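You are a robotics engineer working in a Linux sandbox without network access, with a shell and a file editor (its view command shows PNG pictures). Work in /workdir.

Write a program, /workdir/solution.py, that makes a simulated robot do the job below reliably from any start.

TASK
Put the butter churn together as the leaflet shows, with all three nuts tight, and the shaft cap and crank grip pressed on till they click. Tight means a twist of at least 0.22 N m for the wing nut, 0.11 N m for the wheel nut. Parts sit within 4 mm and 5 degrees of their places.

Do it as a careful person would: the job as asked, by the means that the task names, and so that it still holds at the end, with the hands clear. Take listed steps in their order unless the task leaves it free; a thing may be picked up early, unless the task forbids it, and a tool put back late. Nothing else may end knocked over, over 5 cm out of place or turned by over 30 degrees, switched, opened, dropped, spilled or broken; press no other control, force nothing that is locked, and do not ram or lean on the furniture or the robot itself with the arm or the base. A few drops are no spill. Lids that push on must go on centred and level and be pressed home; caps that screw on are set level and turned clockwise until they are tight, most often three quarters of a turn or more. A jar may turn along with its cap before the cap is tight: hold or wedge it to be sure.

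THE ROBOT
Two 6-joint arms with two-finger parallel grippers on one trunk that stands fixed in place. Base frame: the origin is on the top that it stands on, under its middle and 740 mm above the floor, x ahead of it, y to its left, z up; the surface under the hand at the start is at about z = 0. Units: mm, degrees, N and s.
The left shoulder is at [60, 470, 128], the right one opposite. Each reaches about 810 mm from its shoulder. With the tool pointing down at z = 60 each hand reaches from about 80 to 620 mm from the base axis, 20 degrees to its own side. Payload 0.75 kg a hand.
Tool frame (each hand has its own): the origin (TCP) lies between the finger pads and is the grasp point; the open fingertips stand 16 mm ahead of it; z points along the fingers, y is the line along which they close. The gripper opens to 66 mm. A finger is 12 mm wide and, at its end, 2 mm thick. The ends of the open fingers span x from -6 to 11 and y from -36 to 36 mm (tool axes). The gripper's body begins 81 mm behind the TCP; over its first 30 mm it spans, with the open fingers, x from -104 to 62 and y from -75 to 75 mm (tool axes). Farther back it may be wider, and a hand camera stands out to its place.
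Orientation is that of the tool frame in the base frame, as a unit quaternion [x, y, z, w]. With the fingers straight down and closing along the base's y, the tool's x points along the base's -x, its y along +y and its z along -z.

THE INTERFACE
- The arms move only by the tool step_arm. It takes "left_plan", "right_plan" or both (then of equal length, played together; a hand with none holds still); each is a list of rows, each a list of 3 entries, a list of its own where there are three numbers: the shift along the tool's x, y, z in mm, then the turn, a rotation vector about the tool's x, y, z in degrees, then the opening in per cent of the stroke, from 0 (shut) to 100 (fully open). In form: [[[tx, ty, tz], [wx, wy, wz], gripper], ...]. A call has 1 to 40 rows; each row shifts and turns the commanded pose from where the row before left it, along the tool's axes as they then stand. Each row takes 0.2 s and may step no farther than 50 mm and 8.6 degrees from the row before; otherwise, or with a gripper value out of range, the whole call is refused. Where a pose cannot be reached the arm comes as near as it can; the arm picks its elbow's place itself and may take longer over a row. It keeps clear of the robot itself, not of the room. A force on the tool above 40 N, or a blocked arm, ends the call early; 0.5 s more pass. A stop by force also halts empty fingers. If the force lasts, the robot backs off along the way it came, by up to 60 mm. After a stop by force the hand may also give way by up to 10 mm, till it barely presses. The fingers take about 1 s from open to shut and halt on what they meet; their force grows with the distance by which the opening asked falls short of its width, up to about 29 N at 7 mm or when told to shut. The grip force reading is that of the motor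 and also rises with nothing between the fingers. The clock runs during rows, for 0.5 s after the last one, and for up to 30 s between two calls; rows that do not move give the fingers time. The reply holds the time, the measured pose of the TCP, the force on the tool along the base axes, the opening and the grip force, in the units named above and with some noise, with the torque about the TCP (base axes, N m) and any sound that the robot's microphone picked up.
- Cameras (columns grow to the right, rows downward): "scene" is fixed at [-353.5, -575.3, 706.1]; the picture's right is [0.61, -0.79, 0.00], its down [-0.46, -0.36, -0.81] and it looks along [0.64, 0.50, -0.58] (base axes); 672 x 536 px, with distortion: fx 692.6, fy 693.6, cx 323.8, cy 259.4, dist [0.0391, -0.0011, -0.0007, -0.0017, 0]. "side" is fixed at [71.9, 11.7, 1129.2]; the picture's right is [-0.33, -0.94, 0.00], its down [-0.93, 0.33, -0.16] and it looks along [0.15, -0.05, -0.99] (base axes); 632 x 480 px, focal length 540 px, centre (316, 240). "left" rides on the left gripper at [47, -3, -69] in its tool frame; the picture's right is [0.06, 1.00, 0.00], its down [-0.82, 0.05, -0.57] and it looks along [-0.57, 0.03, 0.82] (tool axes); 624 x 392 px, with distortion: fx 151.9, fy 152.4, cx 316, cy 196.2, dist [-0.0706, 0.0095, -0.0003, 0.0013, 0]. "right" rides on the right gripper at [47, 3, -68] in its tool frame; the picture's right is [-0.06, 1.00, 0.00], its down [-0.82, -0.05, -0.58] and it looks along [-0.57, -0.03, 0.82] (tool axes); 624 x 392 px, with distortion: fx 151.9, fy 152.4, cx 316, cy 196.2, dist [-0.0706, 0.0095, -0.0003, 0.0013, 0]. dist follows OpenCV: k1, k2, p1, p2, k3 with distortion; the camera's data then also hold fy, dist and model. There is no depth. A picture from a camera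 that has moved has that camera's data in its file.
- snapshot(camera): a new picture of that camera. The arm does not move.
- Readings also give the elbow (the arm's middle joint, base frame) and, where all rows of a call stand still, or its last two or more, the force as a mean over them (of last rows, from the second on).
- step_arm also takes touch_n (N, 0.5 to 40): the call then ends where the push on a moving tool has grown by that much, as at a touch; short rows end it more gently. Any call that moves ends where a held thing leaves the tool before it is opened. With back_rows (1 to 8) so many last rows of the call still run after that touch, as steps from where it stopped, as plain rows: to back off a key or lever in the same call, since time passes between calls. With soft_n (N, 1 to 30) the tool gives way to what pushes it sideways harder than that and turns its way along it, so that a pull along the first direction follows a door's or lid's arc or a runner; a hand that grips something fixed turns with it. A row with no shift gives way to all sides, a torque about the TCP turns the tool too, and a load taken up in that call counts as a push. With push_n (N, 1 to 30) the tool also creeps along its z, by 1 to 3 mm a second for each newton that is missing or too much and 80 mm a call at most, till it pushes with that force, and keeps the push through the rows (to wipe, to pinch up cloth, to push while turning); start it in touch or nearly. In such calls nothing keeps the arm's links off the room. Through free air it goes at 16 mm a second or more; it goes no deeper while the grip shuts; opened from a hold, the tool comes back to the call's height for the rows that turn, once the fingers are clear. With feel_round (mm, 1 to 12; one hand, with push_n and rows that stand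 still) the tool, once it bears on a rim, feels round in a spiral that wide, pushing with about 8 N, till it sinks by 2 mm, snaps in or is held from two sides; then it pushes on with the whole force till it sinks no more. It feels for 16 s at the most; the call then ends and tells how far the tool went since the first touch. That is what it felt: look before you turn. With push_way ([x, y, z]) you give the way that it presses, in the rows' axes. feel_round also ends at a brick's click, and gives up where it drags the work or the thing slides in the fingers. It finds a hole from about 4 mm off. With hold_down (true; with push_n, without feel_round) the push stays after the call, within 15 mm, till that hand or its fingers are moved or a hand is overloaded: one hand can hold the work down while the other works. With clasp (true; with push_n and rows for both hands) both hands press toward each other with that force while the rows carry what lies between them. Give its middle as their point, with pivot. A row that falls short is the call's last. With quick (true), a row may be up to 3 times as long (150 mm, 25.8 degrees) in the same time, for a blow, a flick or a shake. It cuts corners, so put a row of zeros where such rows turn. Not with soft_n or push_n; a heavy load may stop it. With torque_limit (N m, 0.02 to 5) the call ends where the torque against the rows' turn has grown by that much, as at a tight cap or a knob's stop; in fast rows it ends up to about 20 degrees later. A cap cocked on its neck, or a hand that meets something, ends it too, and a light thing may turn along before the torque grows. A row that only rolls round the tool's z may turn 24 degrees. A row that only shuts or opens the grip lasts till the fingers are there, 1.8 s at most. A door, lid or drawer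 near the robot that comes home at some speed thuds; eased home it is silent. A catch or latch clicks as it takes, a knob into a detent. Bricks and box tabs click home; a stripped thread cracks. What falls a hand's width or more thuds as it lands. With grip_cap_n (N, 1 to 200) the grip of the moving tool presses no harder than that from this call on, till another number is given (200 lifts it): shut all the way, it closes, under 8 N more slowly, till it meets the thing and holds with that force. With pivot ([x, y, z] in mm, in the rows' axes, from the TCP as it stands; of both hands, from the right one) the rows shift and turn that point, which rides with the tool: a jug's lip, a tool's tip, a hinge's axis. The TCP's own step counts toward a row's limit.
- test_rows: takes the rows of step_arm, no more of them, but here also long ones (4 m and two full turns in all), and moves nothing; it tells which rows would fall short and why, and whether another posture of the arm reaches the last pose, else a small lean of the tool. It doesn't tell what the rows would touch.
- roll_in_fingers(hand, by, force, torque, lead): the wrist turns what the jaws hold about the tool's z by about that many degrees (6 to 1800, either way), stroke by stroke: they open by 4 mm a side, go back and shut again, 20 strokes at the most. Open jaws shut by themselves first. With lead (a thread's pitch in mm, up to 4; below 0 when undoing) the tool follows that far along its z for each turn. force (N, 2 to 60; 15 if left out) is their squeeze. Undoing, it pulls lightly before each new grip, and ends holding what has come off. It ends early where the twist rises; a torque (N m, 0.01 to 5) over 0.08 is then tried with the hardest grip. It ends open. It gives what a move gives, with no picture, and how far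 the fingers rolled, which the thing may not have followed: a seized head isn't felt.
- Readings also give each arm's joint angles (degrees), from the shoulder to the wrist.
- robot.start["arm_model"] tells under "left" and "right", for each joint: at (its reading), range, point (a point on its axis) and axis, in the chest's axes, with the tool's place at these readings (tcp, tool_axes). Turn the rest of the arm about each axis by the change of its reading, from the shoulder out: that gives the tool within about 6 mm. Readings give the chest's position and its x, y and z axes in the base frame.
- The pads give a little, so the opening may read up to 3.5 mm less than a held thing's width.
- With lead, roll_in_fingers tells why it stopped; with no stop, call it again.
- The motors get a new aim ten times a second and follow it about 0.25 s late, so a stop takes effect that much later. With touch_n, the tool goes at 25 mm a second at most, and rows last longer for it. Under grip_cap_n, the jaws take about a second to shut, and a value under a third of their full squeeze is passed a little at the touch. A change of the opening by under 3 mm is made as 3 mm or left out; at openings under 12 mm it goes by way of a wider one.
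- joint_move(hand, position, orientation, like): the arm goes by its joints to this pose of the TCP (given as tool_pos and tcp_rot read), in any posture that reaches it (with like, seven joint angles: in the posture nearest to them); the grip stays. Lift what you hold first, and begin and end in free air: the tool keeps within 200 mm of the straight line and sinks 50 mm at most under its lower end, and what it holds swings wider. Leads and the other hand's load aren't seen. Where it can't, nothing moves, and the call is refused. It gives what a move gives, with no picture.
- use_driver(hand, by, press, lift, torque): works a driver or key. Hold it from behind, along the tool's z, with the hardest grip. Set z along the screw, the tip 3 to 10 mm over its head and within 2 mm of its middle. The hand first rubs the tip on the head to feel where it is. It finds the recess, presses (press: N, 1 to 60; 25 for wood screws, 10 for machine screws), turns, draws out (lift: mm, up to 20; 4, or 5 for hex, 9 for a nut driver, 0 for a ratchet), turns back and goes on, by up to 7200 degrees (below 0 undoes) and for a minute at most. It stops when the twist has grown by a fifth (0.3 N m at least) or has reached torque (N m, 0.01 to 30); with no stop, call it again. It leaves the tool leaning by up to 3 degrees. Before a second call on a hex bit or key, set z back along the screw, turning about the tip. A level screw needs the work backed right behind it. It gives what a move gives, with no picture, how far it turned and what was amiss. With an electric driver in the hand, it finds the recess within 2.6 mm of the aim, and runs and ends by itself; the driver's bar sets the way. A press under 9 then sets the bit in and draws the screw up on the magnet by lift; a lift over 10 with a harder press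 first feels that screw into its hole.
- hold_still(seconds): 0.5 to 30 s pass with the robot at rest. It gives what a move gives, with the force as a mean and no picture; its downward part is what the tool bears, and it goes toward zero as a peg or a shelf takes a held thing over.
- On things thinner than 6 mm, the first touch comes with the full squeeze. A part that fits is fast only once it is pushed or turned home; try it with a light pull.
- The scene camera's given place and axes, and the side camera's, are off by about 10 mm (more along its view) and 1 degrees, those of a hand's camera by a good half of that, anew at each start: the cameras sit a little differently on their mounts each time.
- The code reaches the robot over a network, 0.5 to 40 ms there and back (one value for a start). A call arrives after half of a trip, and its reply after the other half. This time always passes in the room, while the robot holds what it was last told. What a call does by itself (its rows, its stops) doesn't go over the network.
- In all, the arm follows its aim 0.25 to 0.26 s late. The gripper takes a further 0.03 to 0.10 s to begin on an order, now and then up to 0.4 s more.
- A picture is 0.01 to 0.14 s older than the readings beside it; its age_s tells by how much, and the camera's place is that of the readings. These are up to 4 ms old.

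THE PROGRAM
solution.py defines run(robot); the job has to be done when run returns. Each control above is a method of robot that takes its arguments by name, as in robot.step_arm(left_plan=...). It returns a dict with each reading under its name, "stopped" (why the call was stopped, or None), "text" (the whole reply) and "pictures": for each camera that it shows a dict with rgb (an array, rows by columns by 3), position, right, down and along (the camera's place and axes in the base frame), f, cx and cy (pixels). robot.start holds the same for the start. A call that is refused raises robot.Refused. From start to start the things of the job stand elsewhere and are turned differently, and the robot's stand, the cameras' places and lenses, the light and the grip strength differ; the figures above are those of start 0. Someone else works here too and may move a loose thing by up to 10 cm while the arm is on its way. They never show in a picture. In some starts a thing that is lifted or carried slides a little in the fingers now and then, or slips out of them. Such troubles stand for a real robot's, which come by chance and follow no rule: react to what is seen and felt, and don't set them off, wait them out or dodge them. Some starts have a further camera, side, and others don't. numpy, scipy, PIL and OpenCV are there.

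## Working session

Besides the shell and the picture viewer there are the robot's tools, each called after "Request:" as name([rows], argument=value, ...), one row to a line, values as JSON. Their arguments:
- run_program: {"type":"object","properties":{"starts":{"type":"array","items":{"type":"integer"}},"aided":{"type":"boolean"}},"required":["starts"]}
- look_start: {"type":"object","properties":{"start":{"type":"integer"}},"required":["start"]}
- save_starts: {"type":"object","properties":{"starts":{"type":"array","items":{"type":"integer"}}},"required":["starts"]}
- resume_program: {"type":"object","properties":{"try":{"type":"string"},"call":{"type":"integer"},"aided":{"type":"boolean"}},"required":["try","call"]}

Start 0 reads:
clock: 0.0
left_tool_pos: [331.0, 121.8, 212.3]
left_tcp_rot: [0.003, 1.0, 0.009, -0.007]
left_contact_force: [0.3, -0.2, 0.5]
left_moment: [-0.02, -0.02, -0.03]
left_opening: 66.0
left_grip_force: 0.1
left_joint angles: [52.1, 17.4, 0.0, 69.7, 0.1, 94.3, 51.8]
left_elbow: [150.1, 355.0, 397.1]
right_tool_pos: [353.3, -221.8, 213.7]
right_tcp_rot: [-0.003, 1.0, -0.007, -0.008]
right_contact_force: [0.2, -0.4, -0.2]
right_moment: [0.01, 0.02, -0.02]
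right_opening: 66.0
right_grip_force: 0.0
right_joint angles: [40.3, 5.6, 0.0, 85.8, 0.0, 89.8, 39.9]
right_elbow: [127.9, -412.8, 420.9]
chest position: [0.2, -0.0, 128.1]
chest axes: [[1.0, 0.0, 0.0], [0.0, 1.0, 0.0], [0.0, 0.0, 1.0]]
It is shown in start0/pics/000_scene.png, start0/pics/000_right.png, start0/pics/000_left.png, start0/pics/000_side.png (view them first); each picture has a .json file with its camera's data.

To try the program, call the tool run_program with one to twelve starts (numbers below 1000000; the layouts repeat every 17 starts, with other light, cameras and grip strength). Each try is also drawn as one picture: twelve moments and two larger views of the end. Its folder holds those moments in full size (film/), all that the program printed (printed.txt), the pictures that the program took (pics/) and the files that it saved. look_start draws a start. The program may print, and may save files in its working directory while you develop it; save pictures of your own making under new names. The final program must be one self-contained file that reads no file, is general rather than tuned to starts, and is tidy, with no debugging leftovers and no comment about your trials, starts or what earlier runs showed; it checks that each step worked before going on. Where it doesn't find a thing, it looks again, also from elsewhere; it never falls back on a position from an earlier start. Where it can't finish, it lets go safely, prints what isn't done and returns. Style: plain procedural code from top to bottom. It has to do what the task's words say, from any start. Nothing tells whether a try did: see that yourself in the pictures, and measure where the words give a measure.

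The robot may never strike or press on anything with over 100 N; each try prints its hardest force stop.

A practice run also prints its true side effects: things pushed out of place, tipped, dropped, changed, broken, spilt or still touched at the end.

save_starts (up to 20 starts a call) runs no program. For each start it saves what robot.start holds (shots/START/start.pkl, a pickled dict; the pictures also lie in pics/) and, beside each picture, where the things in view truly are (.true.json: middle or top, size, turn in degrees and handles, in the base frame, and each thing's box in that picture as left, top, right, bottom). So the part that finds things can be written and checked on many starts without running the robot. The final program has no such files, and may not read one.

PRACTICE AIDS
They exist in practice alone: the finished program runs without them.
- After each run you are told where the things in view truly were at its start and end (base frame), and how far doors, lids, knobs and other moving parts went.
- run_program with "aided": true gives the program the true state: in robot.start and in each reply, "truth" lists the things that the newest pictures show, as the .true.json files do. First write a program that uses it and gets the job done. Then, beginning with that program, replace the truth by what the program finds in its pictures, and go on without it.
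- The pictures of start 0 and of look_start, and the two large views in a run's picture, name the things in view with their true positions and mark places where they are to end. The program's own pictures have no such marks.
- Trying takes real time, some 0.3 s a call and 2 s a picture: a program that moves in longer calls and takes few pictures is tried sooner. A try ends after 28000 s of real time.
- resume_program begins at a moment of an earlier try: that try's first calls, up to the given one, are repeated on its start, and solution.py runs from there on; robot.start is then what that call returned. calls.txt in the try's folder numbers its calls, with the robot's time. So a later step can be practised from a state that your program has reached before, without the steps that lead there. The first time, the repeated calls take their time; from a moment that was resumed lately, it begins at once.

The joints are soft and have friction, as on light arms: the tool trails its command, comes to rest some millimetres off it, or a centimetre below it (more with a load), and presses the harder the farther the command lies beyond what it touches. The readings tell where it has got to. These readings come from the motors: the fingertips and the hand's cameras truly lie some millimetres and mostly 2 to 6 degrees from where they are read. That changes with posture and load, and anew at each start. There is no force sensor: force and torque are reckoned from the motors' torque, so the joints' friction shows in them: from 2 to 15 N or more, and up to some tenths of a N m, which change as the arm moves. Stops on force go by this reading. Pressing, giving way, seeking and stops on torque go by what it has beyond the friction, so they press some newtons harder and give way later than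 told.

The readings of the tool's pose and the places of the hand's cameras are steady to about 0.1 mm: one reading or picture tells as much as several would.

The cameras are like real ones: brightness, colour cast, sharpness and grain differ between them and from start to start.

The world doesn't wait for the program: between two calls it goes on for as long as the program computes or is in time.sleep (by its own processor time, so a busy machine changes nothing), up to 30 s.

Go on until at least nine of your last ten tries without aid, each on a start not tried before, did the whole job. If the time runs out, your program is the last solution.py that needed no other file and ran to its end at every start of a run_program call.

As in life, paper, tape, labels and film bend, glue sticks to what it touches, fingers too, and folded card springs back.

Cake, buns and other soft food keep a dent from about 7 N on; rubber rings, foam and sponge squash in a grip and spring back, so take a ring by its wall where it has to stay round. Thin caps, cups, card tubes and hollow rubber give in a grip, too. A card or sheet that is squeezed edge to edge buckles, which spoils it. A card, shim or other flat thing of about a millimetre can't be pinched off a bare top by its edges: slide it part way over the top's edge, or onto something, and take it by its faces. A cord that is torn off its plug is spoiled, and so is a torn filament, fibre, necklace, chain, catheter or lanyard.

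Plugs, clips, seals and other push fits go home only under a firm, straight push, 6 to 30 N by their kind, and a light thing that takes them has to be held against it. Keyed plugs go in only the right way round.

```bash
cd /workdir; ls -laR . | head -50; cat start0/pics/*.json; nproc; free -g; python3 -V; pip list 2>/dev/null
```

```text
.:
total 16
drwxr-xr-x  4 agent agent 4096 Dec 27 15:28 .
drwxr-xr-x 22 root  root  4096 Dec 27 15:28 ..
drwxr-xr-x  2 agent agent 4096 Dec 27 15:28 pics
drwxr-xr-x  3 agent agent 4096 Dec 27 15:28 start0

./pics:
total 8
drwxr-xr-x 2 agent agent 4096 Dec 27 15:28 .
drwxr-xr-x 4 agent agent 4096 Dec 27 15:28 ..

./start0:
total 12
drwxr-xr-x 3 agent agent 4096 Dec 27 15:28 .
drwxr-xr-x 4 agent agent 4096 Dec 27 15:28 ..
drwxr-xr-x 2 agent agent 4096 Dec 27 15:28 pics

./start0/pics:
total 1712
drwxr-xr-x 2 agent agent   4096 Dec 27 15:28 .
drwxr-xr-x 3 agent agent   4096 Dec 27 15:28 ..
-rw-r--r-- 1 agent agent    272 Jan  1  1970 000_left.json
-rw-r--r-- 1 agent agent 380146 Jan  1  1970 000_left.png
-rw-r--r-- 1 agent agent    273 Jan  1  1970 000_right.json
-rw-r--r-- 1 agent agent 368605 Jan  1  1970 000_right.png
-rw-r--r-- 1 agent agent    277 Jan  1  1970 000_scene.json
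-rw-r--r-- 1 agent agent 521502 Jan  1  1970 000_scene.png
-rw-r--r-- 1 agent agent    194 Jan  1  1970 000_side.json
-rw-r--r-- 1 agent agent 452658 Jan  1  1970 000_side.png
{"position": [284.4, 118.1, 281.7], "right": [-0.0539, 0.9983, 0.0202], "down": [0.825, 0.0331, 0.5642], "along": [0.5625, 0.047, -0.8254], "f": 151.9, "cx": 316.0, "cy": 196.2, "fy": 152.4, "dist": [-0.0706, 0.0095, -0.0003, 0.0013, 0], "model": "radial", "age_s": 0.094}{"position": [308.4, -218.5, 283.3], "right": [0.0542, 0.9985, -0.014], "down": [0.8254, -0.0369, 0.5634], "along": [0.562, -0.0421, -0.8261], "f": 151.9, "cx": 316.0, "cy": 196.2, "fy": 152.4, "dist": [-0.0706, 0.0095, -0.0003, 0.0013, 0], "model": "radial", "age_s": 0.1}{"position": [-353.5, -575.3, 706.1], "right": [0.6117, -0.7911, 0.0], "down": [-0.4626, -0.3576, -0.8113], "along": [0.6418, 0.4962, -0.5847], "f": 692.6, "cx": 323.8, "cy": 259.4, "fy": 693.6, "dist": [0.0391, -0.0011, -0.0007, -0.0017, 0], "model": "radial", "age_s": 0.093}{"position": [71.9, 11.7, 1129.2], "right": [-0.3305, -0.9438, 0.0], "down": [-0.9321, 0.3264, -0.1568], "along": [0.148, -0.0518, -0.9876], "f": 540.0, "cx": 316.0, "cy": 240.0, "age_s": 0.128}2
               total        used        free      shared  buff/cache   available
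Mem:               3           0           3           0           0           3
Swap:              0           0           0
Python 3.13.15
```

View /workdir/start0/pics/000_scene.png

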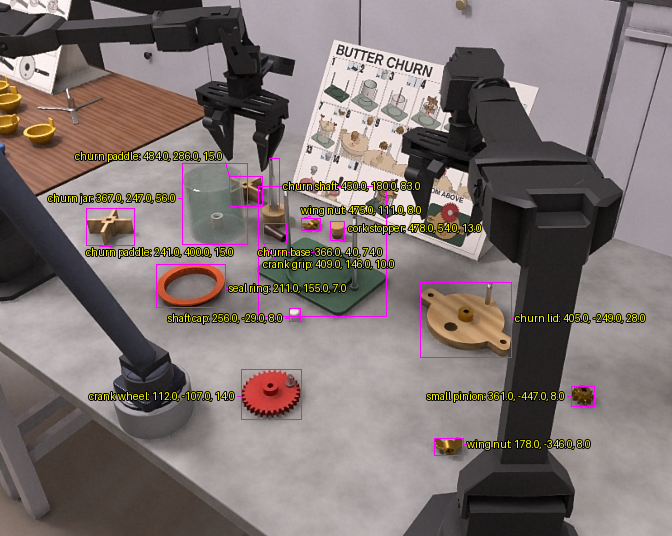

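View /workdir/start0/pics/000_right.png

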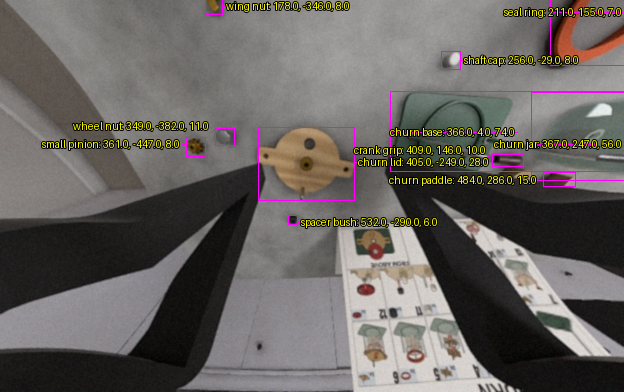

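View /workdir/start0/pics/000_left.png

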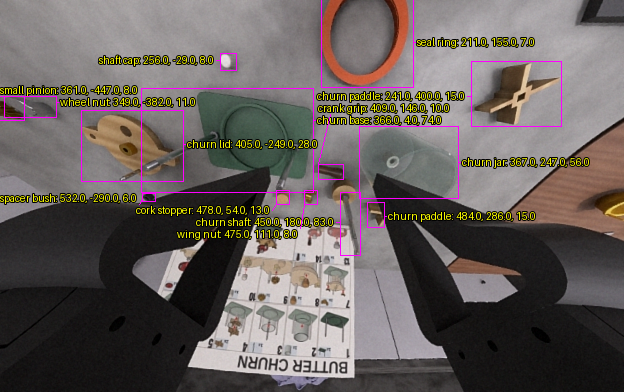

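View /workdir/start0/pics/000_side.png

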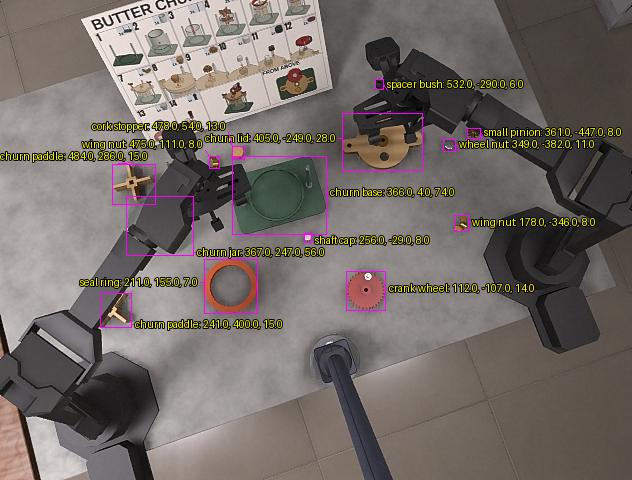

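Request:
save_starts(starts=[0,1,2,3,4,5,6,7,8,9,10,11,12,13,14,15,16])

```text
shots/0: start.pkl, pics/000_scene.true.json, pics/000_right.true.json, pics/000_left.true.json, pics/000_side.true.json
shots/1: start.pkl, pics/000_scene.true.json, pics/000_right.true.json, pics/000_left.true.json, pics/000_side.true.json
start 2: the simulator could not run this start; take another
shots/3: start.pkl, pics/000_scene.true.json, pics/000_right.true.json, pics/000_left.true.json, pics/000_side.true.json
shots/4: start.pkl, pics/000_scene.true.json, pics/000_right.true.json, pics/000_left.true.json, pics/000_side.true.json
shots/5: start.pkl, pics/000_scene.true.json, pics/000_right.true.json, pics/000_left.true.json, pics/000_side.true.json
shots/6: start.pkl, pics/000_scene.true.json, pics/000_right.true.json, pics/000_left.true.json, pics/000_side.true.json
shots/7: start.pkl, pics/000_scene.true.json, pics/000_right.true.json, pics/000_left.true.json, pics/000_side.true.json
shots/8: start.pkl, pics/000_scene.true.json, pics/000_right.true.json, pics/000_left.true.json, pics/000_side.true.json
shots/9: start.pkl, pics/000_scene.true.json, pics/000_right.true.json, pics/000_left.true.json, pics/000_side.true.json
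shots/10: start.pkl, pics/000_scene.true.json, pics/000_right.true.json, pics/000_left.true.json, pics/000_side.true.json
shots/11: start.pkl, pics/000_scene.true.json, pics/000_right.true.json, pics/000_left.true.json, pics/000_side.true.json
shots/12: start.pkl, pics/000_scene.true.json, pics/000_right.true.json, pics/000_left.true.json, pics/000_side.true.json
shots/13: start.pkl, pics/000_scene.true.json, pics/000_right.true.json, pics/000_left.true.json, pics/000_side.true.json
shots/14: start.pkl, pics/000_scene.true.json, pics/000_right.true.json, pics/000_left.true.json, pics/000_side.true.json
shots/15: start.pkl, pics/000_scene.true.json, pics/000_right.true.json, pics/000_left.true.json, pics/000_side.true.json
shots/16: start.pkl, pics/000_scene.true.json, pics/000_right.true.json, pics/000_left.true.json, pics/000_side.true.json
```

```bash
cd /workdir; ls shots/0 shots/0/pics; python3 -c "
import json
d=json.load(open('shots/0/pics/000_side.true.json'))
print(type(d))
for t in (d if isinstance(d,list) else d.items()): print(t)
"; python3 -c "
import pickle
d=pickle.load(open('shots/0/start.pkl','rb'))
for k,v in d.items():
    if k=='pictures':
        for c,p in v.items(): print(c,{a:(b if a!='rgb' else b.shape) for a,b in p.items()})
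    elif k=='text': print(k,len(v))
    else: print(k,v)
"; python3 -c "
import numpy,scipy,cv2,PIL; print(numpy.__version__,scipy.__version__,cv2.__version__,PIL.__version__)
import pkgutil; print([m.name for m in pkgutil.iter_modules() if 'site-packages' in str(m.module_finder)])"; which gcc g++ cc
```

```text
shots/0:
pics
start.pkl

shots/0/pics:
000_left.json
000_left.png
000_left.true.json
000_right.json
000_right.png
000_right.true.json
000_scene.json
000_scene.png
000_scene.true.json
000_side.json
000_side.png
000_side.true.json
<class 'dict'>
('time_s', 0.0)
('things', [{'name': 'churn base', 'centre': [366.0, 4.0, 74.0], 'size': [190.0, 130.0, 148.0], 'yaw': -93.0, 'tilt': 0, 'foot_top_z': [0.0, 148.0], 'box': [232, 156, 326, 234]}, {'name': 'churn jar', 'centre': [367.0, 247.0, 56.0], 'size': [104.0, 104.0, 112.0], 'yaw': -88.0, 'tilt': 0, 'foot_top_z': [0.0, 112.0], 'box': [126, 196, 193, 255]}, {'name': 'churn shaft', 'centre': [450.0, 180.0, 83.0], 'size': [18.0, 18.0, 158.0], 'yaw': -90.0, 'tilt': 0, 'foot_top_z': [4.0, 162.0]}, {'name': 'churn paddle', 'centre': [484.0, 286.0, 15.0], 'size': [82.0, 82.0, 30.0], 'yaw': -94.0, 'tilt': 0, 'foot_top_z': [0.0, 30.0], 'box': [112, 164, 155, 204]}, {'name': 'churn paddle', 'centre': [241.0, 400.0, 15.0], 'size': [82.0, 82.0, 30.0], 'yaw': 36.0, 'tilt': 0, 'foot_top_z': [0.0, 30.0], 'box': [100, 293, 131, 327]}, {'name': 'seal ring', 'centre': [211.0, 155.0, 7.0], 'size': [110.0, 110.0, 14.0], 'yaw': 3.0, 'tilt': 0, 'foot_top_z': [0.0, 14.0], 'box': [204, 259, 257, 313]}, {'name': 'churn lid', 'centre': [405.0, -249.0, 28.0], 'size': [172.0, 123.0, 55.0], 'yaw': -103.0, 'tilt': 0, 'foot_top_z': [0.0, 55.0], 'box': [342, 113, 422, 170]}, {'name': 'small pinion', 'centre': [361.0, -447.0, 8.0], 'size': [27.0, 28.0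, 16.0], 'yaw': 126.0, 'tilt': 0, 'foot_top_z': [0.0, 16.0], 'box': [467, 128, 480, 138]}, {'name': 'spacer bush', 'centre': [532.0, -290.0, 6.0], 'size': [19.0, 19.0, 12.0], 'yaw': 29.0, 'tilt': 0, 'foot_top_z': [0.0, 12.0], 'box': [375, 79, 383, 89]}, {'name': 'crank wheel', 'centre': [112.0, -107.0, 14.0], 'size': [81.0, 81.0, 27.0], 'yaw': -29.0, 'tilt': 0, 'foot_top_z': [0.0, 27.0], 'box': [346, 271, 385, 310]}, {'name': 'cork stopper', 'centre': [478.0, 54.0, 13.0], 'size': [26.0, 26.0, 26.0], 'yaw': -3.0, 'tilt': 0, 'foot_top_z': [0.0, 26.0], 'box': [232, 146, 244, 159]}, {'name': 'wing nut', 'centre': [475.0, 111.0, 8.0], 'size': [36.0, 16.0, 20.0], 'yaw': 164.0, 'tilt': 90, 'foot_top_z': [0.0, 16.0], 'box': [209, 156, 219, 168]}, {'name': 'wing nut', 'centre': [178.0, -346.0, 8.0], 'size': [36.0, 16.0, 20.0], 'yaw': 129.0, 'tilt': 90, 'foot_top_z': [0.0, 16.0], 'box': [454, 215, 468, 231]}, {'name': 'shaft cap', 'centre': [256.0, -29.0, 8.0], 'size': [16.0, 16.0, 15.0], 'yaw': -74.0, 'tilt': 0, 'foot_top_z': [0.0, 15.0], 'box': [304, 233, 311, 242]}, {'name': 'wheel nut', 'centre': [349.0, -382.0, 11.0], 'size': [24.0, 24.0, 22.0], 'yaw': 96.0, 'tilt': 0, 'foot_top_z': [0.0, 22.0], 'box': [443, 139, 455, 151]}, {'name': 'crank grip', 'centre': [409.0, 146.0, 10.0], 'size': [21.0, 21.0, 48.0], 'yaw': -95.0, 'tilt': 86, 'foot_top_z': [-2.0, 22.0]}])
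stopped None
text 689
clock 0.0
left_tool_pos [331.0, 121.8, 212.3]
left_tcp_rot [0.003, 1.0, 0.009, -0.007]
left_contact_force [0.3, -0.2, 0.5]
left_moment [-0.02, -0.02, -0.03]
left_opening 66.0
left_grip_force 0.1
left_joint angles [52.1, 17.4, 0.0, 69.7, 0.1, 94.3, 51.8]
left_elbow [150.1, 355.0, 397.1]
right_tool_pos [353.3, -221.8, 213.7]
right_tcp_rot [-0.003, 1.0, -0.007, -0.008]
right_contact_force [0.2, -0.4, -0.2]
right_moment [0.01, 0.02, -0.02]
right_opening 66.0
right_grip_force 0.0
right_joint angles [40.3, 5.6, 0.0, 85.8, 0.0, 89.8, 39.9]
right_elbow [127.9, -412.8, 420.9]
chest position [0.2, -0.0, 128.1]
chest axes [[1.0, 0.0, 0.0], [0.0, 1.0, 0.0], [0.0, 0.0, 1.0]]
scene {'position': array([-353.5, -575.3,  706.1]), 'right': array([ 0.6117, -0.7911,  0.    ]), 'down': array([-0.4626, -0.3576, -0.8113]), 'along': array([ 0.6418,  0.4962, -0.5847]), 'f': 692.6, 'cx': 323.8, 'cy': 259.4, 'fy': 693.6, 'dist': array([ 0.0391, -0.0011, -0.0007, -0.0017,  0.    ]), 'model': 'radial', 'age_s': 0.093, 'rgb': (536, 672, 3)}
right {'position': array([ 308.4, -218.5,  283.3]), 'right': array([ 0.0542,  0.9985, -0.014 ]), 'down': array([ 0.8254, -0.0369,  0.5634]), 'along': array([ 0.562 , -0.0421, -0.8261]), 'f': 151.9, 'cx': 316.0, 'cy': 196.2, 'fy': 152.4, 'dist': array([-0.0706,  0.0095, -0.0003,  0.0013,  0.    ]), 'model': 'radial', 'age_s': 0.1, 'rgb': (392, 624, 3)}
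left {'position': array([284.4, 118.1, 281.7]), 'right': array([-0.0539,  0.9983,  0.0202]), 'down': array([0.825 , 0.0331, 0.5642]), 'along': array([ 0.5625,  0.047 , -0.8254]), 'f': 151.9, 'cx': 316.0, 'cy': 196.2, 'fy': 152.4, 'dist': array([-0.0706,  0.0095, -0.0003,  0.0013,  0.    ]), 'model': 'radial', 'age_s': 0.094, 'rgb': (392, 624, 3)}
side {'position': array([  71.9,   11.7, 1129.2]), 'right': array([-0.3305, -0.9438,  0.    ]), 'down': array([-0.9321,  0.3264, -0.1568]), 'along': array([ 0.148 , -0.0518, -0.9876]), 'f': 540.0, 'cx': 316.0, 'cy': 240.0, 'age_s': 0.128, 'rgb': (480, 632, 3)}
arm_model {'left': {'at': [52.09, 17.35, 0.0, 69.7, 0.06, 94.29, 51.77], 'range': [[-175.0, 175.0], [-104.0, 70.0], [0.0, 0.0], [2.0, 178.0], [-175.0, 175.0], [-105.0, 126.0], [-175.0, 175.0]], 'point': [[60.0, 470.0, -48.0], [60.0, 470.0, 0.0], [60.0, 470.0, 0.0], [149.9, 354.6, 268.6], [272.6, 197.0, 278.9], [334.0, 118.2, 284.0], [332.4, 120.0, 179.3]], 'axis': [[0.0, 0.0, -1.0], [0.789, 0.6144, 0.0], [0.0, 0.0, 0.0], [0.789, 0.6144, 0.0], [-0.6136, 0.788, -0.0514], [0.789, 0.6143, -0.001], [0.0152, -0.0178, 0.9997]], 'slides': [False, False, False, False, False, False, False], 'tcp': [331.0, 121.7, 84.3], 'tool_axes': [[-0.9999, 0.0049, 0.0145], [0.0051, 0.9998, 0.0177], [-0.0144, 0.0178, -0.9997]]}, 'right': {'at': [40.26, 5.6, 0.0, 85.82, -0.05, 89.81, 39.86], 'range': [[-175.0, 175.0], [-104.0, 70.0], [0.0, 0.0], [2.0, 178.0], [-175.0, 175.0], [-105.0, 126.0], [-175.0, 175.0]], 'point': [[60.0, -470.0, -48.0], [60.0, -470.0, 0.0], [60.0, -470.0, 0.0], [127.6, -412.8, 292.8], [280.1, -283.6, 287.8], [356.4, -219.0, 285.4], [354.8, -220.5, 180.6]], 'axis': [[0.0, 0.0, 1.0], [-0.6463, 0.7631, 0.0], [0.0, 0.0, 0.0], [-0.6463, 0.7631, 0.0], [0.7629, 0.6461, -0.0248], [-0.6463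, 0.7631, -0.0009], [-0.0159, -0.0146, -0.9998]], 'slides': [False, False, False, False, False, False, False], 'tcp': [353.3, -221.9, 85.7], 'tool_axes': [[-0.9999, -0.0061, 0.0152], [-0.0063, 0.9999, -0.0145], [-0.0151, -0.0146, -0.9998]]}}
2.3.5 1.16.1 4.12.0 12.3.0
['OpenGL', 'PIL', 'absl', 'etils', 'fsspec', 'glfw', 'importlib_resources', 'mujoco', 'numpy', 'scipy', 'typing_extensions', 'zipp']which: no gcc in (/usr/local/sbin:/usr/local/bin:/usr/sbin:/usr/bin:/sbin:/bin)
which: no g++ in (/usr/local/sbin:/usr/local/bin:/usr/sbin:/usr/bin:/sbin:/bin)
which: no cc in (/usr/local/sbin:/usr/local/bin:/usr/sbin:/usr/bin:/sbin:/bin)
```

```bash
cd /workdir; cat > /workdir/tab.py <<'E'
import json,glob,pickle
for s in [0,1]+list(range(3,17)):
    T={}
    for f in sorted(glob.glob(f'shots/{s}/pics/*.true.json')):
        for t in json.load(open(f))['things']:
            T[(t['name'],tuple(t['centre']))]=t
    d=pickle.load(open(f'shots/{s}/start.pkl','rb'))
    print('---',s,list(d['pictures']),d['left_tool_pos'],d['right_tool_pos'],d['pictures']['scene']['position'],d['pictures']['scene']['rgb'].shape,d['pictures']['left']['rgb'].shape,d['pictures']['left']['f'], d['arm_model']['left']['point'][0])
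    print('; '.join(f"{k[0].replace('churn ','')} {int(k[1][0])},{int(k[1][1])},{int(k[1][2])} y{int(t['yaw'])}"+(f" t{t['tilt']}" if t['tilt'] else '') for k,t in sorted(T.items())))
E
python3 tab.py
```

```text
--- 0 ['scene', 'right', 'left', 'side'] [331.0, 121.8, 212.3] [353.3, -221.8, 213.7] [-353.5 -575.3  706.1] (536, 672, 3) (392, 624, 3) 151.9 [60.0, 470.0, -48.0]
base 366,4,74 y-93; jar 367,247,56 y-88; lid 405,-249,28 y-103; paddle 241,400,15 y36; paddle 484,286,15 y-94; shaft 450,180,83 y-90; cork stopper 478,54,13 y-3; crank grip 409,146,10 y-95 t86; crank wheel 112,-107,14 y-29; seal ring 211,155,7 y3; shaft cap 256,-29,8 y-74; small pinion 361,-447,8 y126; spacer bush 532,-290,6 y29; wheel nut 349,-382,11 y96; wing nut 178,-346,8 y129 t90; wing nut 475,111,8 y164 t90
--- 1 ['scene', 'right', 'left', 'side'] [277.4, 79.5, 267.0] [347.1, -232.3, 213.5] [1041.7 -616.9 1019.9] (536, 672, 3) (392, 624, 3) 151.9 [60.0, 470.0, -48.0]
base 322,83,74 y-91; jar 165,25,56 y11; lid 215,-184,28 y-122; paddle 120,182,15 y112; paddle 415,349,15 y-83; shaft 400,230,83 y-90; cork stopper 319,228,13 y66; crank grip 419,-55,10 y168 t86; crank wheel 392,-262,14 y-150; seal ring 330,479,7 y-18; shaft cap 437,121,8 y0; small pinion 454,59,8 y6; spacer bush 322,-406,6 y-164; wheel nut 490,-255,11 y15; wing nut 408,-129,8 y61 t90; wing nut 503,-363,8 y-71 t90
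--- 3 ['scene', 'right', 'left', 'side'] [346.8, 63.2, 235.9] [297.5, -191.2, 252.9] [ 818.4 -614.5  822.9] (536, 672, 3) (392, 624, 3) 151.9 [60.0, 470.0, -48.0]
base 345,8,74 y163; jar 234,219,56 y54; lid 359,-189,28 y-87; paddle 385,270,15 y-170; paddle 687,360,15 y-118; shaft 450,180,83 y-90; cork stopper 314,-309,13 y13; crank grip 145,-26,10 y-14 t86; crank wheel 183,-215,14 y-62; seal ring 446,506,7 y-11; shaft cap 494,277,8 y-179; small pinion 395,-498,8 y93; spacer bush 610,-447,6 y155; wheel nut 448,-333,11 y69; wing nut 292,-364,8 y102 t90; wing nut 638,-345,8 y174 t90
--- 4 ['scene', 'right', 'left', 'side'] [311.3, 167.9, 262.1] [329.7, -122.9, 247.0] [ 826.8 -584.9  648.1] (536, 672, 3) (392, 624, 3) 151.9 [60.0, 470.0, -48.0]
base 274,61,74 y-74; jar 274,255,56 y67; lid 181,-174,28 y-86; paddle 462,351,15 y-98; paddle 526,541,15 y-152; shaft 400,230,83 y-90; cork stopper 71,157,13 y-52; crank grip 470,237,10 y132 t86; crank wheel 271,-357,14 y99; seal ring 289,564,7 y-7; shaft cap 317,473,8 y149; small pinion 378,-280,8 y135; spacer bush 380,-159,6 y61; wheel nut 425,42,11 y-177; wing nut 127,53,8 y42 t90; wing nut 450,-125,8 y84 t90
--- 5 ['scene', 'right', 'left', 'side'] [341.6, 87.3, 212.0] [344.4, -236.6, 241.3] [-498.7  757.   923.4] (536, 672, 3) (392, 624, 3) 151.9 [60.0, 470.0, -48.0]
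base 290,0,74 y-81; jar 99,176,56 y-91; lid 35,-187,28 y-101; paddle 301,447,15 y84; paddle 543,333,15 y-63; shaft 350,180,83 y-90; cork stopper 418,-37,13 y-137; crank grip 175,-74,10 y-76 t86; crank wheel 308,-291,14 y164; seal ring 329,291,7 y174; shaft cap 115,-50,8 y108; small pinion 312,-444,8 y159; spacer bush 377,-438,6 y-175; wheel nut 416,-173,11 y-54; wing nut 175,-162,8 y-156 t90; wing nut 369,-204,8 y-95 t90
--- 6 ['scene', 'right', 'left', 'side'] [336.4, 107.5, 212.9] [307.6, -173.0, 256.9] [ 940.1 -143.5  805.7] (536, 672, 3) (392, 624, 3) 151.9 [60.0, 470.0, -48.0]
base 280,46,74 y-102; jar 217,312,56 y-160; lid 304,-165,28 y-90; paddle 378,546,15 y-142; paddle 524,362,15 y2; shaft 400,230,83 y-90; cork stopper 143,186,13 y117; crank grip 425,-1,10 y-159 t86; crank wheel 94,-300,14 y32; seal ring 231,497,7 y-160; shaft cap 444,123,8 y149; small pinion 157,-138,8 y-92; spacer bush 421,-328,6 y-63; wheel nut 547,-219,11 y82; wing nut 97,69,8 y-164 t90; wing nut 340,-335,8 y39 t90
--- 7 ['scene', 'right', 'left', 'side'] [334.6, 110.3, 213.2] [366.3, -199.9, 214.4] [-101.7  467.8  920.8] (536, 672, 3) (392, 624, 3) 151.9 [60.0, 470.0, -48.0]
base 425,88,74 y84; jar 230,272,56 y76; lid 353,-148,28 y-86; paddle 484,417,15 y143; paddle 541,269,15 y-12; shaft 450,230,83 y-90; cork stopper 285,22,13 y-16; crank grip 152,-26,10 y-67 t86; crank wheel 288,-360,14 y-169; seal ring 312,461,7 y-87; shaft cap 306,100,8 y-34; small pinion 241,-258,8 y-143; spacer bush 395,-311,6 y108; wheel nut 542,-311,11 y43; wing nut 463,-203,8 y175 t90; wing nut 502,-81,8 y-168 t90
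--- 8 ['scene', 'right', 'left', 'side'] [343.6, 74.2, 211.2] [315.7, -157.7, 245.3] [-513.3 -807.   942.3] (536, 672, 3) (392, 624, 3) 151.9 [60.0, 470.0, -48.0]
base 320,-46,74 y-89; jar 303,142,56 y-174; lid 100,-265,28 y-176; paddle 289,365,15 y125; paddle 440,322,15 y149; shaft 400,130,83 y-90; cork stopper 393,-201,13 y-33; crank grip 191,-116,10 y2 t86; crank wheel 300,-217,14 y-113; seal ring 120,146,7 y-3; shaft cap 152,-35,8 y137; small pinion 414,-403,8 y-137; spacer bush 458,-268,6 y-93; wheel nut 407,-519,11 y162; wing nut 91,-32,8 y-45 t90; wing nut 443,57,8 y-83 t90
--- 9 ['scene', 'right', 'left', 'side'] [286.9, 15.2, 211.4] [326.3, -260.8, 240.2] [1215.6 -620.  1104.4] (536, 672, 3) (392, 624, 3) 151.9 [60.0, 470.0, -48.0]
base 330,13,74 y-93; jar 329,239,56 y-6; lid 302,-211,28 y-90; paddle 499,448,15 y19; paddle 545,288,15 y-66; shaft 450,180,83 y-90; cork stopper 221,174,13 y16; crank grip 130,-68,10 y177 t86; crank wheel 609,-457,14 y40; seal ring 338,422,7 y133; shaft cap 200,292,8 y-69; small pinion 418,-346,8 y45; spacer bush 430,-228,6 y157; wheel nut 593,-309,11 y-77; wing nut 448,-28,8 y122 t90; wing nut 511,-425,8 y8 t90
--- 10 ['scene', 'right', 'left', 'side'] [304.8, 180.0, 261.8] [338.6, -93.9, 212.2] [-233.   966.8 1551.9] (536, 672, 3) (392, 624, 3) 151.9 [60.0, 470.0, -48.0]
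base 301,55,74 y-90; jar 143,214,56 y-127; lid 181,-219,28 y101; paddle 424,323,15 y-173; paddle 542,481,15 y-96; shaft 400,230,83 y-90; cork stopper 313,-153,13 y122; crank grip 311,269,10 y43 t86; crank wheel 324,-475,14 y-88; seal ring 238,464,7 y-114; shaft cap 465,109,8 y-100; small pinion 517,-230,8 y139; spacer bush 463,-183,6 y35; wheel nut 452,-231,11 y-71; wing nut 396,113,8 y100 t90; wing nut 473,-93,8 y156 t90
--- 11 ['scene', 'right', 'left', 'side'] [346.5, 62.4, 212.8] [305.9, -176.4, 280.8] [ 921.5 -391.7  916. ] (536, 672, 3) (392, 624, 3) 151.9 [60.0, 470.0, -48.0]
base 410,31,74 y-34; jar 177,107,56 y-80; lid 402,-261,28 y-77; paddle 398,274,15 y169; paddle 489,402,15 y-82; shaft 450,180,83 y-90; cork stopper 317,236,13 y-98; crank grip 172,-101,10 y-97 t86; crank wheel 569,-306,14 y-41; seal ring 215,397,7 y111; shaft cap 522,265,8 y173; small pinion 271,-158,8 y-90; spacer bush 539,-443,6 y167; wheel nut 502,-132,11 y107; wing nut 129,-219,8 y-56 t90; wing nut 663,-372,8 y134 t90
--- 12 ['scene', 'right', 'left', 'side'] [344.6, 70.9, 212.5] [333.5, -251.7, 259.5] [1120.3   34.6  768.2] (536, 672, 3) (392, 624, 3) 151.9 [60.0, 470.0, -48.0]
base 438,29,74 y124; jar 203,198,56 y-33; lid 332,-246,28 y-87; paddle 539,394,15 y-175; paddle 549,289,15 y-84; shaft 450,180,83 y-90; cork stopper 215,-69,13 y-129; crank grip 335,203,10 y64 t86; crank wheel 388,-519,14 y152; seal ring 363,471,7 y-87; shaft cap 394,210,8 y-44; small pinion 353,-373,8 y145; spacer bush 435,-172,6 y-129; wheel nut 152,-121,11 y-68; wing nut 196,-185,8 y-15 t90; wing nut 575,-306,8 y-89 t90
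--- 13 ['scene', 'right', 'left', 'side'] [334.5, 111.8, 212.6] [331.5, -119.0, 212.9] [ 860.1 -474.6  699.7] (536, 672, 3) (392, 624, 3) 151.9 [60.0, 470.0, -48.0]
base 262,86,74 y-108; jar 123,294,56 y60; lid 155,-157,28 y84; paddle 441,536,15 y35; paddle 455,370,15 y50; shaft 350,230,83 y-90; cork stopper 385,-231,13 y122; crank grip 322,305,10 y-149 t86; crank wheel 303,-359,14 y-13; seal ring 255,452,7 y18; shaft cap 221,306,8 y-172; small pinion 281,-100,8 y41; spacer bush 260,-192,6 y-12; wheel nut 457,-225,11 y88; wing nut 352,-149,8 y-160 t90; wing nut 455,-319,8 y-13 t90
--- 14 ['scene', 'right', 'left', 'side'] [338.3, 99.1, 213.4] [289.4, -202.3, 283.5] [  699.3 -1107.3   840.3] (536, 672, 3) (392, 624, 3) 151.9 [60.0, 470.0, -48.0]
base 388,-123,74 y77; jar 184,31,56 y101; lid 170,-140,28 y87; paddle 406,477,15 y-60; paddle 451,314,15 y-127; shaft 450,180,83 y-90; cork stopper 523,-143,13 y-77; crank grip 238,145,10 y58 t86; crank wheel 267,-315,14 y139; seal ring 288,324,7 y-88; shaft cap 376,160,8 y-24; small pinion 404,-283,8 y-175; spacer bush 551,-458,6 y71; wheel nut 379,-363,11 y-147; wing nut 521,-238,8 y-126 t90; wing nut 604,-293,8 y164 t90
--- 15 ['scene', 'right', 'left', 'side'] [328.2, 130.5, 241.0] [300.4, -186.6, 294.3] [871.  668.1 704.8] (536, 672, 3) (392, 624, 3) 151.9 [60.0, 470.0, -48.0]
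base 221,96,74 y-166; jar 137,269,56 y-97; lid 331,-163,28 y-3; paddle 445,492,15 y159; paddle 544,347,15 y-6; shaft 400,230,83 y-90; cork stopper 444,107,13 y-171; crank grip 138,-236,10 y47 t86; crank wheel 363,-345,14 y-15; seal ring 283,311,7 y-161; shaft cap 431,295,8 y100; small pinion 376,-54,8 y-73; spacer bush 444,-55,6 y55; wheel nut 500,-388,11 y-70; wing nut 390,15,8 y-23 t90; wing nut 539,-238,8 y-147 t90
--- 16 ['scene', 'right', 'left', 'side'] [288.2, -7.4, 213.7] [310.5, -397.1, 256.9] [937.5 449.1 887.6] (536, 672, 3) (392, 624, 3) 151.9 [60.0, 470.0, -48.0]
base 360,-46,74 y-101; jar 157,114,56 y-47; lid 295,-262,28 y-92; paddle 484,260,15 y-160; paddle 635,282,15 y-117; shaft 400,130,83 y-90; cork stopper 149,-183,13 y67; crank grip 205,-78,10 y-80 t86; crank wheel 352,-432,14 y-113; seal ring 343,438,7 y-66; shaft cap 257,216,8 y-51; small pinion 410,-204,8 y-165; spacer bush 451,-260,6 y79; wheel nut 145,-281,11 y-155; wing nut 403,-563,8 y107 t90; wing nut 554,-368,8 y130 t90
```

```bash
cd /workdir; python3 -c "
from PIL import Image
S=[1,3,4,5,7,8]
W=Image.new('RGB',(672*3,536*2))
for i,s in enumerate(S):
    W.paste(Image.open(f'shots/{s}/pics/000_scene.png'),(672*(i%3),536*(i//3)))
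W.save('/tmp/m.png')
"
```

```text
(no output)
```

View /tmp/m.png

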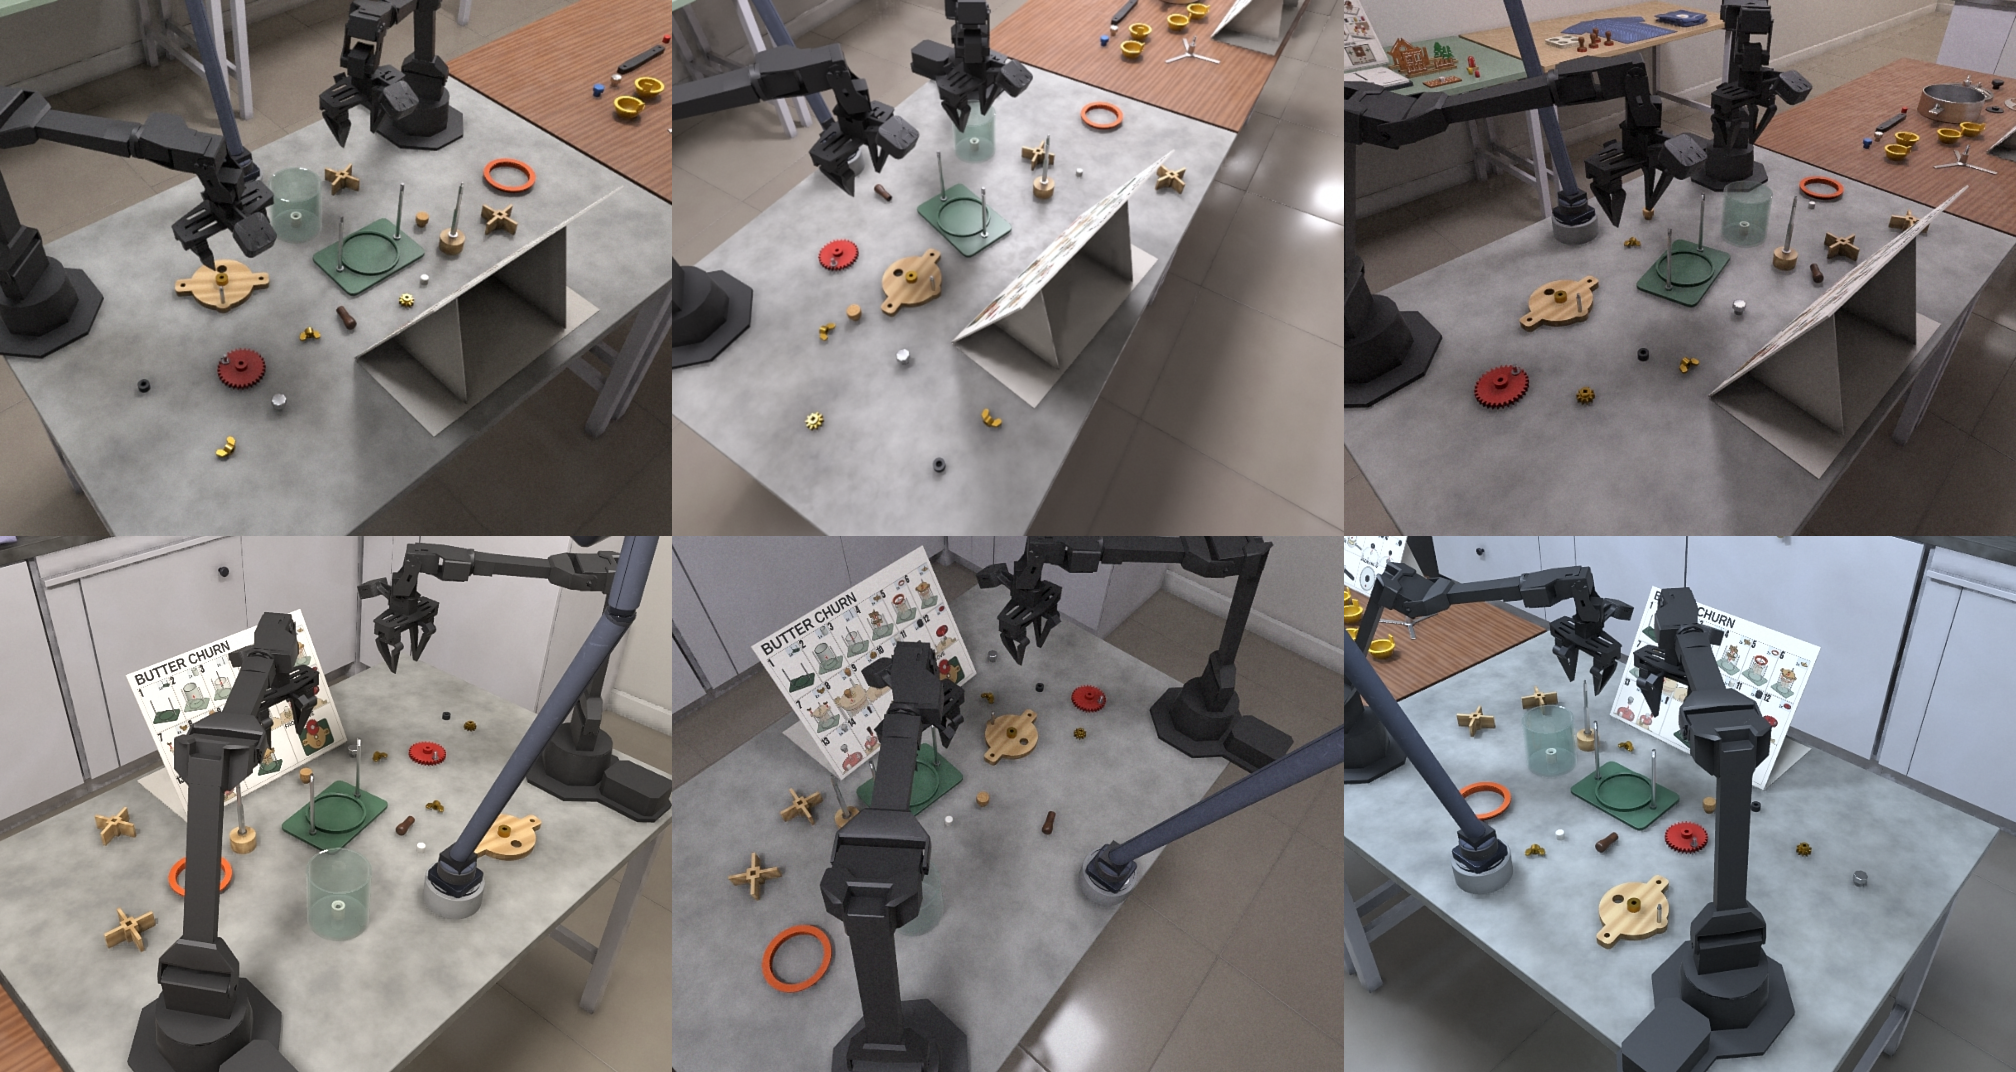

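```bash
mkdir -p /workdir/dev; cd /workdir; cat > dev/cam.py <<'E'
import numpy as np, cv2, pickle, json
def K(p): return np.array([[p['f'],0,p['cx']],[0,p.get('fy',p['f']),p['cy']],[0,0,1.]])
def D(p): return np.array(p.get('dist',[0,0,0,0,0]),float)
def Rc(p): return np.array([p['right'],p['down'],p['along']],float).T
def ray(p,uv):
    n=cv2.undistortPointsIter(np.array(uv,float).reshape(-1,1,2),K(p),D(p),None,None,(3,100,1e-9)).reshape(-1,2)
    return np.c_[n,np.ones(len(n))]@Rc(p).T
def onz(p,uv,z=0):
    r=ray(p,uv); c=np.array(p['position'],float)
    return c+r*((z-c[2])/r[:,2:3])
def proj(p,X):
    X=(np.array(X,float).reshape(-1,3)-p['position'])@Rc(p)
    return cv2.projectPoints(X,np.zeros(3),np.zeros(3),K(p),D(p))[0].reshape(-1,2)
def tri(ps,uvs):
    A=0;b=0
    for p,uv in zip(ps,uvs):
        r=ray(p,uv)[0]; r/=np.linalg.norm(r); M=np.eye(3)-np.outer(r,r); A=A+M; b=b+M@np.array(p['position'])
    return np.linalg.solve(A,b)
def start(s): return pickle.load(open(f'/workdir/shots/{s}/start.pkl','rb'))
E
python3 -c "
import sys; sys.path.insert(0,'dev')
from cam import *
d=start(0); P=d['pictures']
print(onz(P['side'],[[135,141],[331,88]]))
print(tri([P['side'],P['scene']],[[81,19],[334,40]]))
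print(tri([P['side'],P['scene']],[[331,88],[480,259]]))
print(d['text'])
"
```

```text
[[ 577.89631597  252.77547487    0.        ]
 [ 552.06883344 -191.63829121    0.        ]]
[702.60287726 219.97438272 267.85703511]
[ 551.25269145 -196.27588579   19.90754182]
clock: 0.0
left_tool_pos: [331.0, 121.8, 212.3]
left_tcp_rot: [0.003, 1.0, 0.009, -0.007]
left_contact_force: [0.3, -0.2, 0.5]
left_moment: [-0.02, -0.02, -0.03]
left_opening: 66.0
left_grip_force: 0.1
left_joint angles: [52.1, 17.4, 0.0, 69.7, 0.1, 94.3, 51.8]
left_elbow: [150.1, 355.0, 397.1]
right_tool_pos: [353.3, -221.8, 213.7]
right_tcp_rot: [-0.003, 1.0, -0.007, -0.008]
right_contact_force: [0.2, -0.4, -0.2]
right_moment: [0.01, 0.02, -0.02]
right_opening: 66.0
right_grip_force: 0.0
right_joint angles: [40.3, 5.6, 0.0, 85.8, 0.0, 89.8, 39.9]
right_elbow: [127.9, -412.8, 420.9]
chest position: [0.2, -0.0, 128.1]
chest axes: [[1.0, 0.0, 0.0], [0.0, 1.0, 0.0], [0.0, 0.0, 1.0]]
```

```bash
cd /workdir; cat > dev/base0.py <<'E'
import numpy as np
from scipy.spatial.transform import Rotation as Rot
DOWN=np.diag([-1.,1,-1])
def rz(a): return Rot.from_euler('z',a,degrees=True).as_matrix()
def ry(a): return Rot.from_euler('y',a,degrees=True).as_matrix()
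def rx(a): return Rot.from_euler('x',a,degrees=True).as_matrix()
class S: pass
def pose(r,h): return np.array(r[h+'_tool_pos'],float),Rot.from_quat(r[h+'_tcp_rot']).as_matrix()
def init(robot):
    S.robot=robot; S.r=robot.start
    S.cmd={h:pose(S.r,h) for h in('left','right')}; S.grip={'left':100,'right':100}
def rows(p0,R0,p1,R1,g,step=40,turn=8,n=None):
    w=Rot.from_matrix(R0.T@R1).as_rotvec(degrees=True)
    n=n or int(max(1,np.ceil(np.linalg.norm(p1-p0)/step),np.ceil(np.linalg.norm(w)/turn)))
    out=[];R=R0
    for i in range(n):
        out.append([[float(v) for v in R.T@(p1-p0)/n],[float(v) for v in w/n],float(g)])
        R=R@Rot.from_rotvec(w/n,degrees=True).as_matrix()
    return out
def show(h,tag=''):
    p,R=pose(S.r,h); pc,Rc=S.cmd[h]
    print(tag,h,'t',S.r['clock'],'p',p,'err',np.round(p-pc,1),np.round(Rot.from_matrix(R@Rc.T).as_rotvec(degrees=True),1),'F',S.r[h+'_contact_force'],'M',S.r[h+'_moment'],'op',S.r[h+'_opening'],S.r[h+'_grip_force'],'q',S.r[h+'_joint angles'],S.r['stopped'],list(S.r.get('pictures',{})))
def go(h,p,R,g=None,step=40,turn=8,**k):
    if g is not None: S.grip[h]=g
    p=np.array(p,float)
    rw=rows(*S.cmd[h],p,R,S.grip[h],step,turn)
    for i in range(0,len(rw),40):
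        S.r=S.robot.step_arm(**{h+'_plan':rw[i:i+40]},**k)
    S.cmd[h]=(p,R); show(h)
    return S.r
E
cat dev/base0.py > solution.py; cat >> solution.py <<'E'
def run(robot):
    init(robot)
    print([a for a in dir(robot) if not a.startswith('_')])
    go('left',[330,250,260],DOWN)
    print(S.r['text'])
    R=ry(-28)@DOWN
    for z,x in((270,600),(190,560),(110,515)):
        for y in(-130,-20,90,170):
            h='right'
            if y>50: continue
            go(h,[x,y,z],R)
            r=robot.snapshot(camera=h)
    print(r['text'])
    go('right',[400,-200,260],DOWN)
    go('right',[300,-400,260],DOWN)
    r=robot.snapshot(camera='side')
    for z,x in((270,600),(190,560),(110,515)):
        for y in(160,70):
            h='left'
            go(h,[x,y,z],R)
            r=robot.snapshot(camera=h)
    go('left',[330,250,260],DOWN)
    go('left',[250,450,260],DOWN)
    r=robot.snapshot(camera='side')
    r=robot.snapshot(camera='scene')
E
```

```text
(no output)
```

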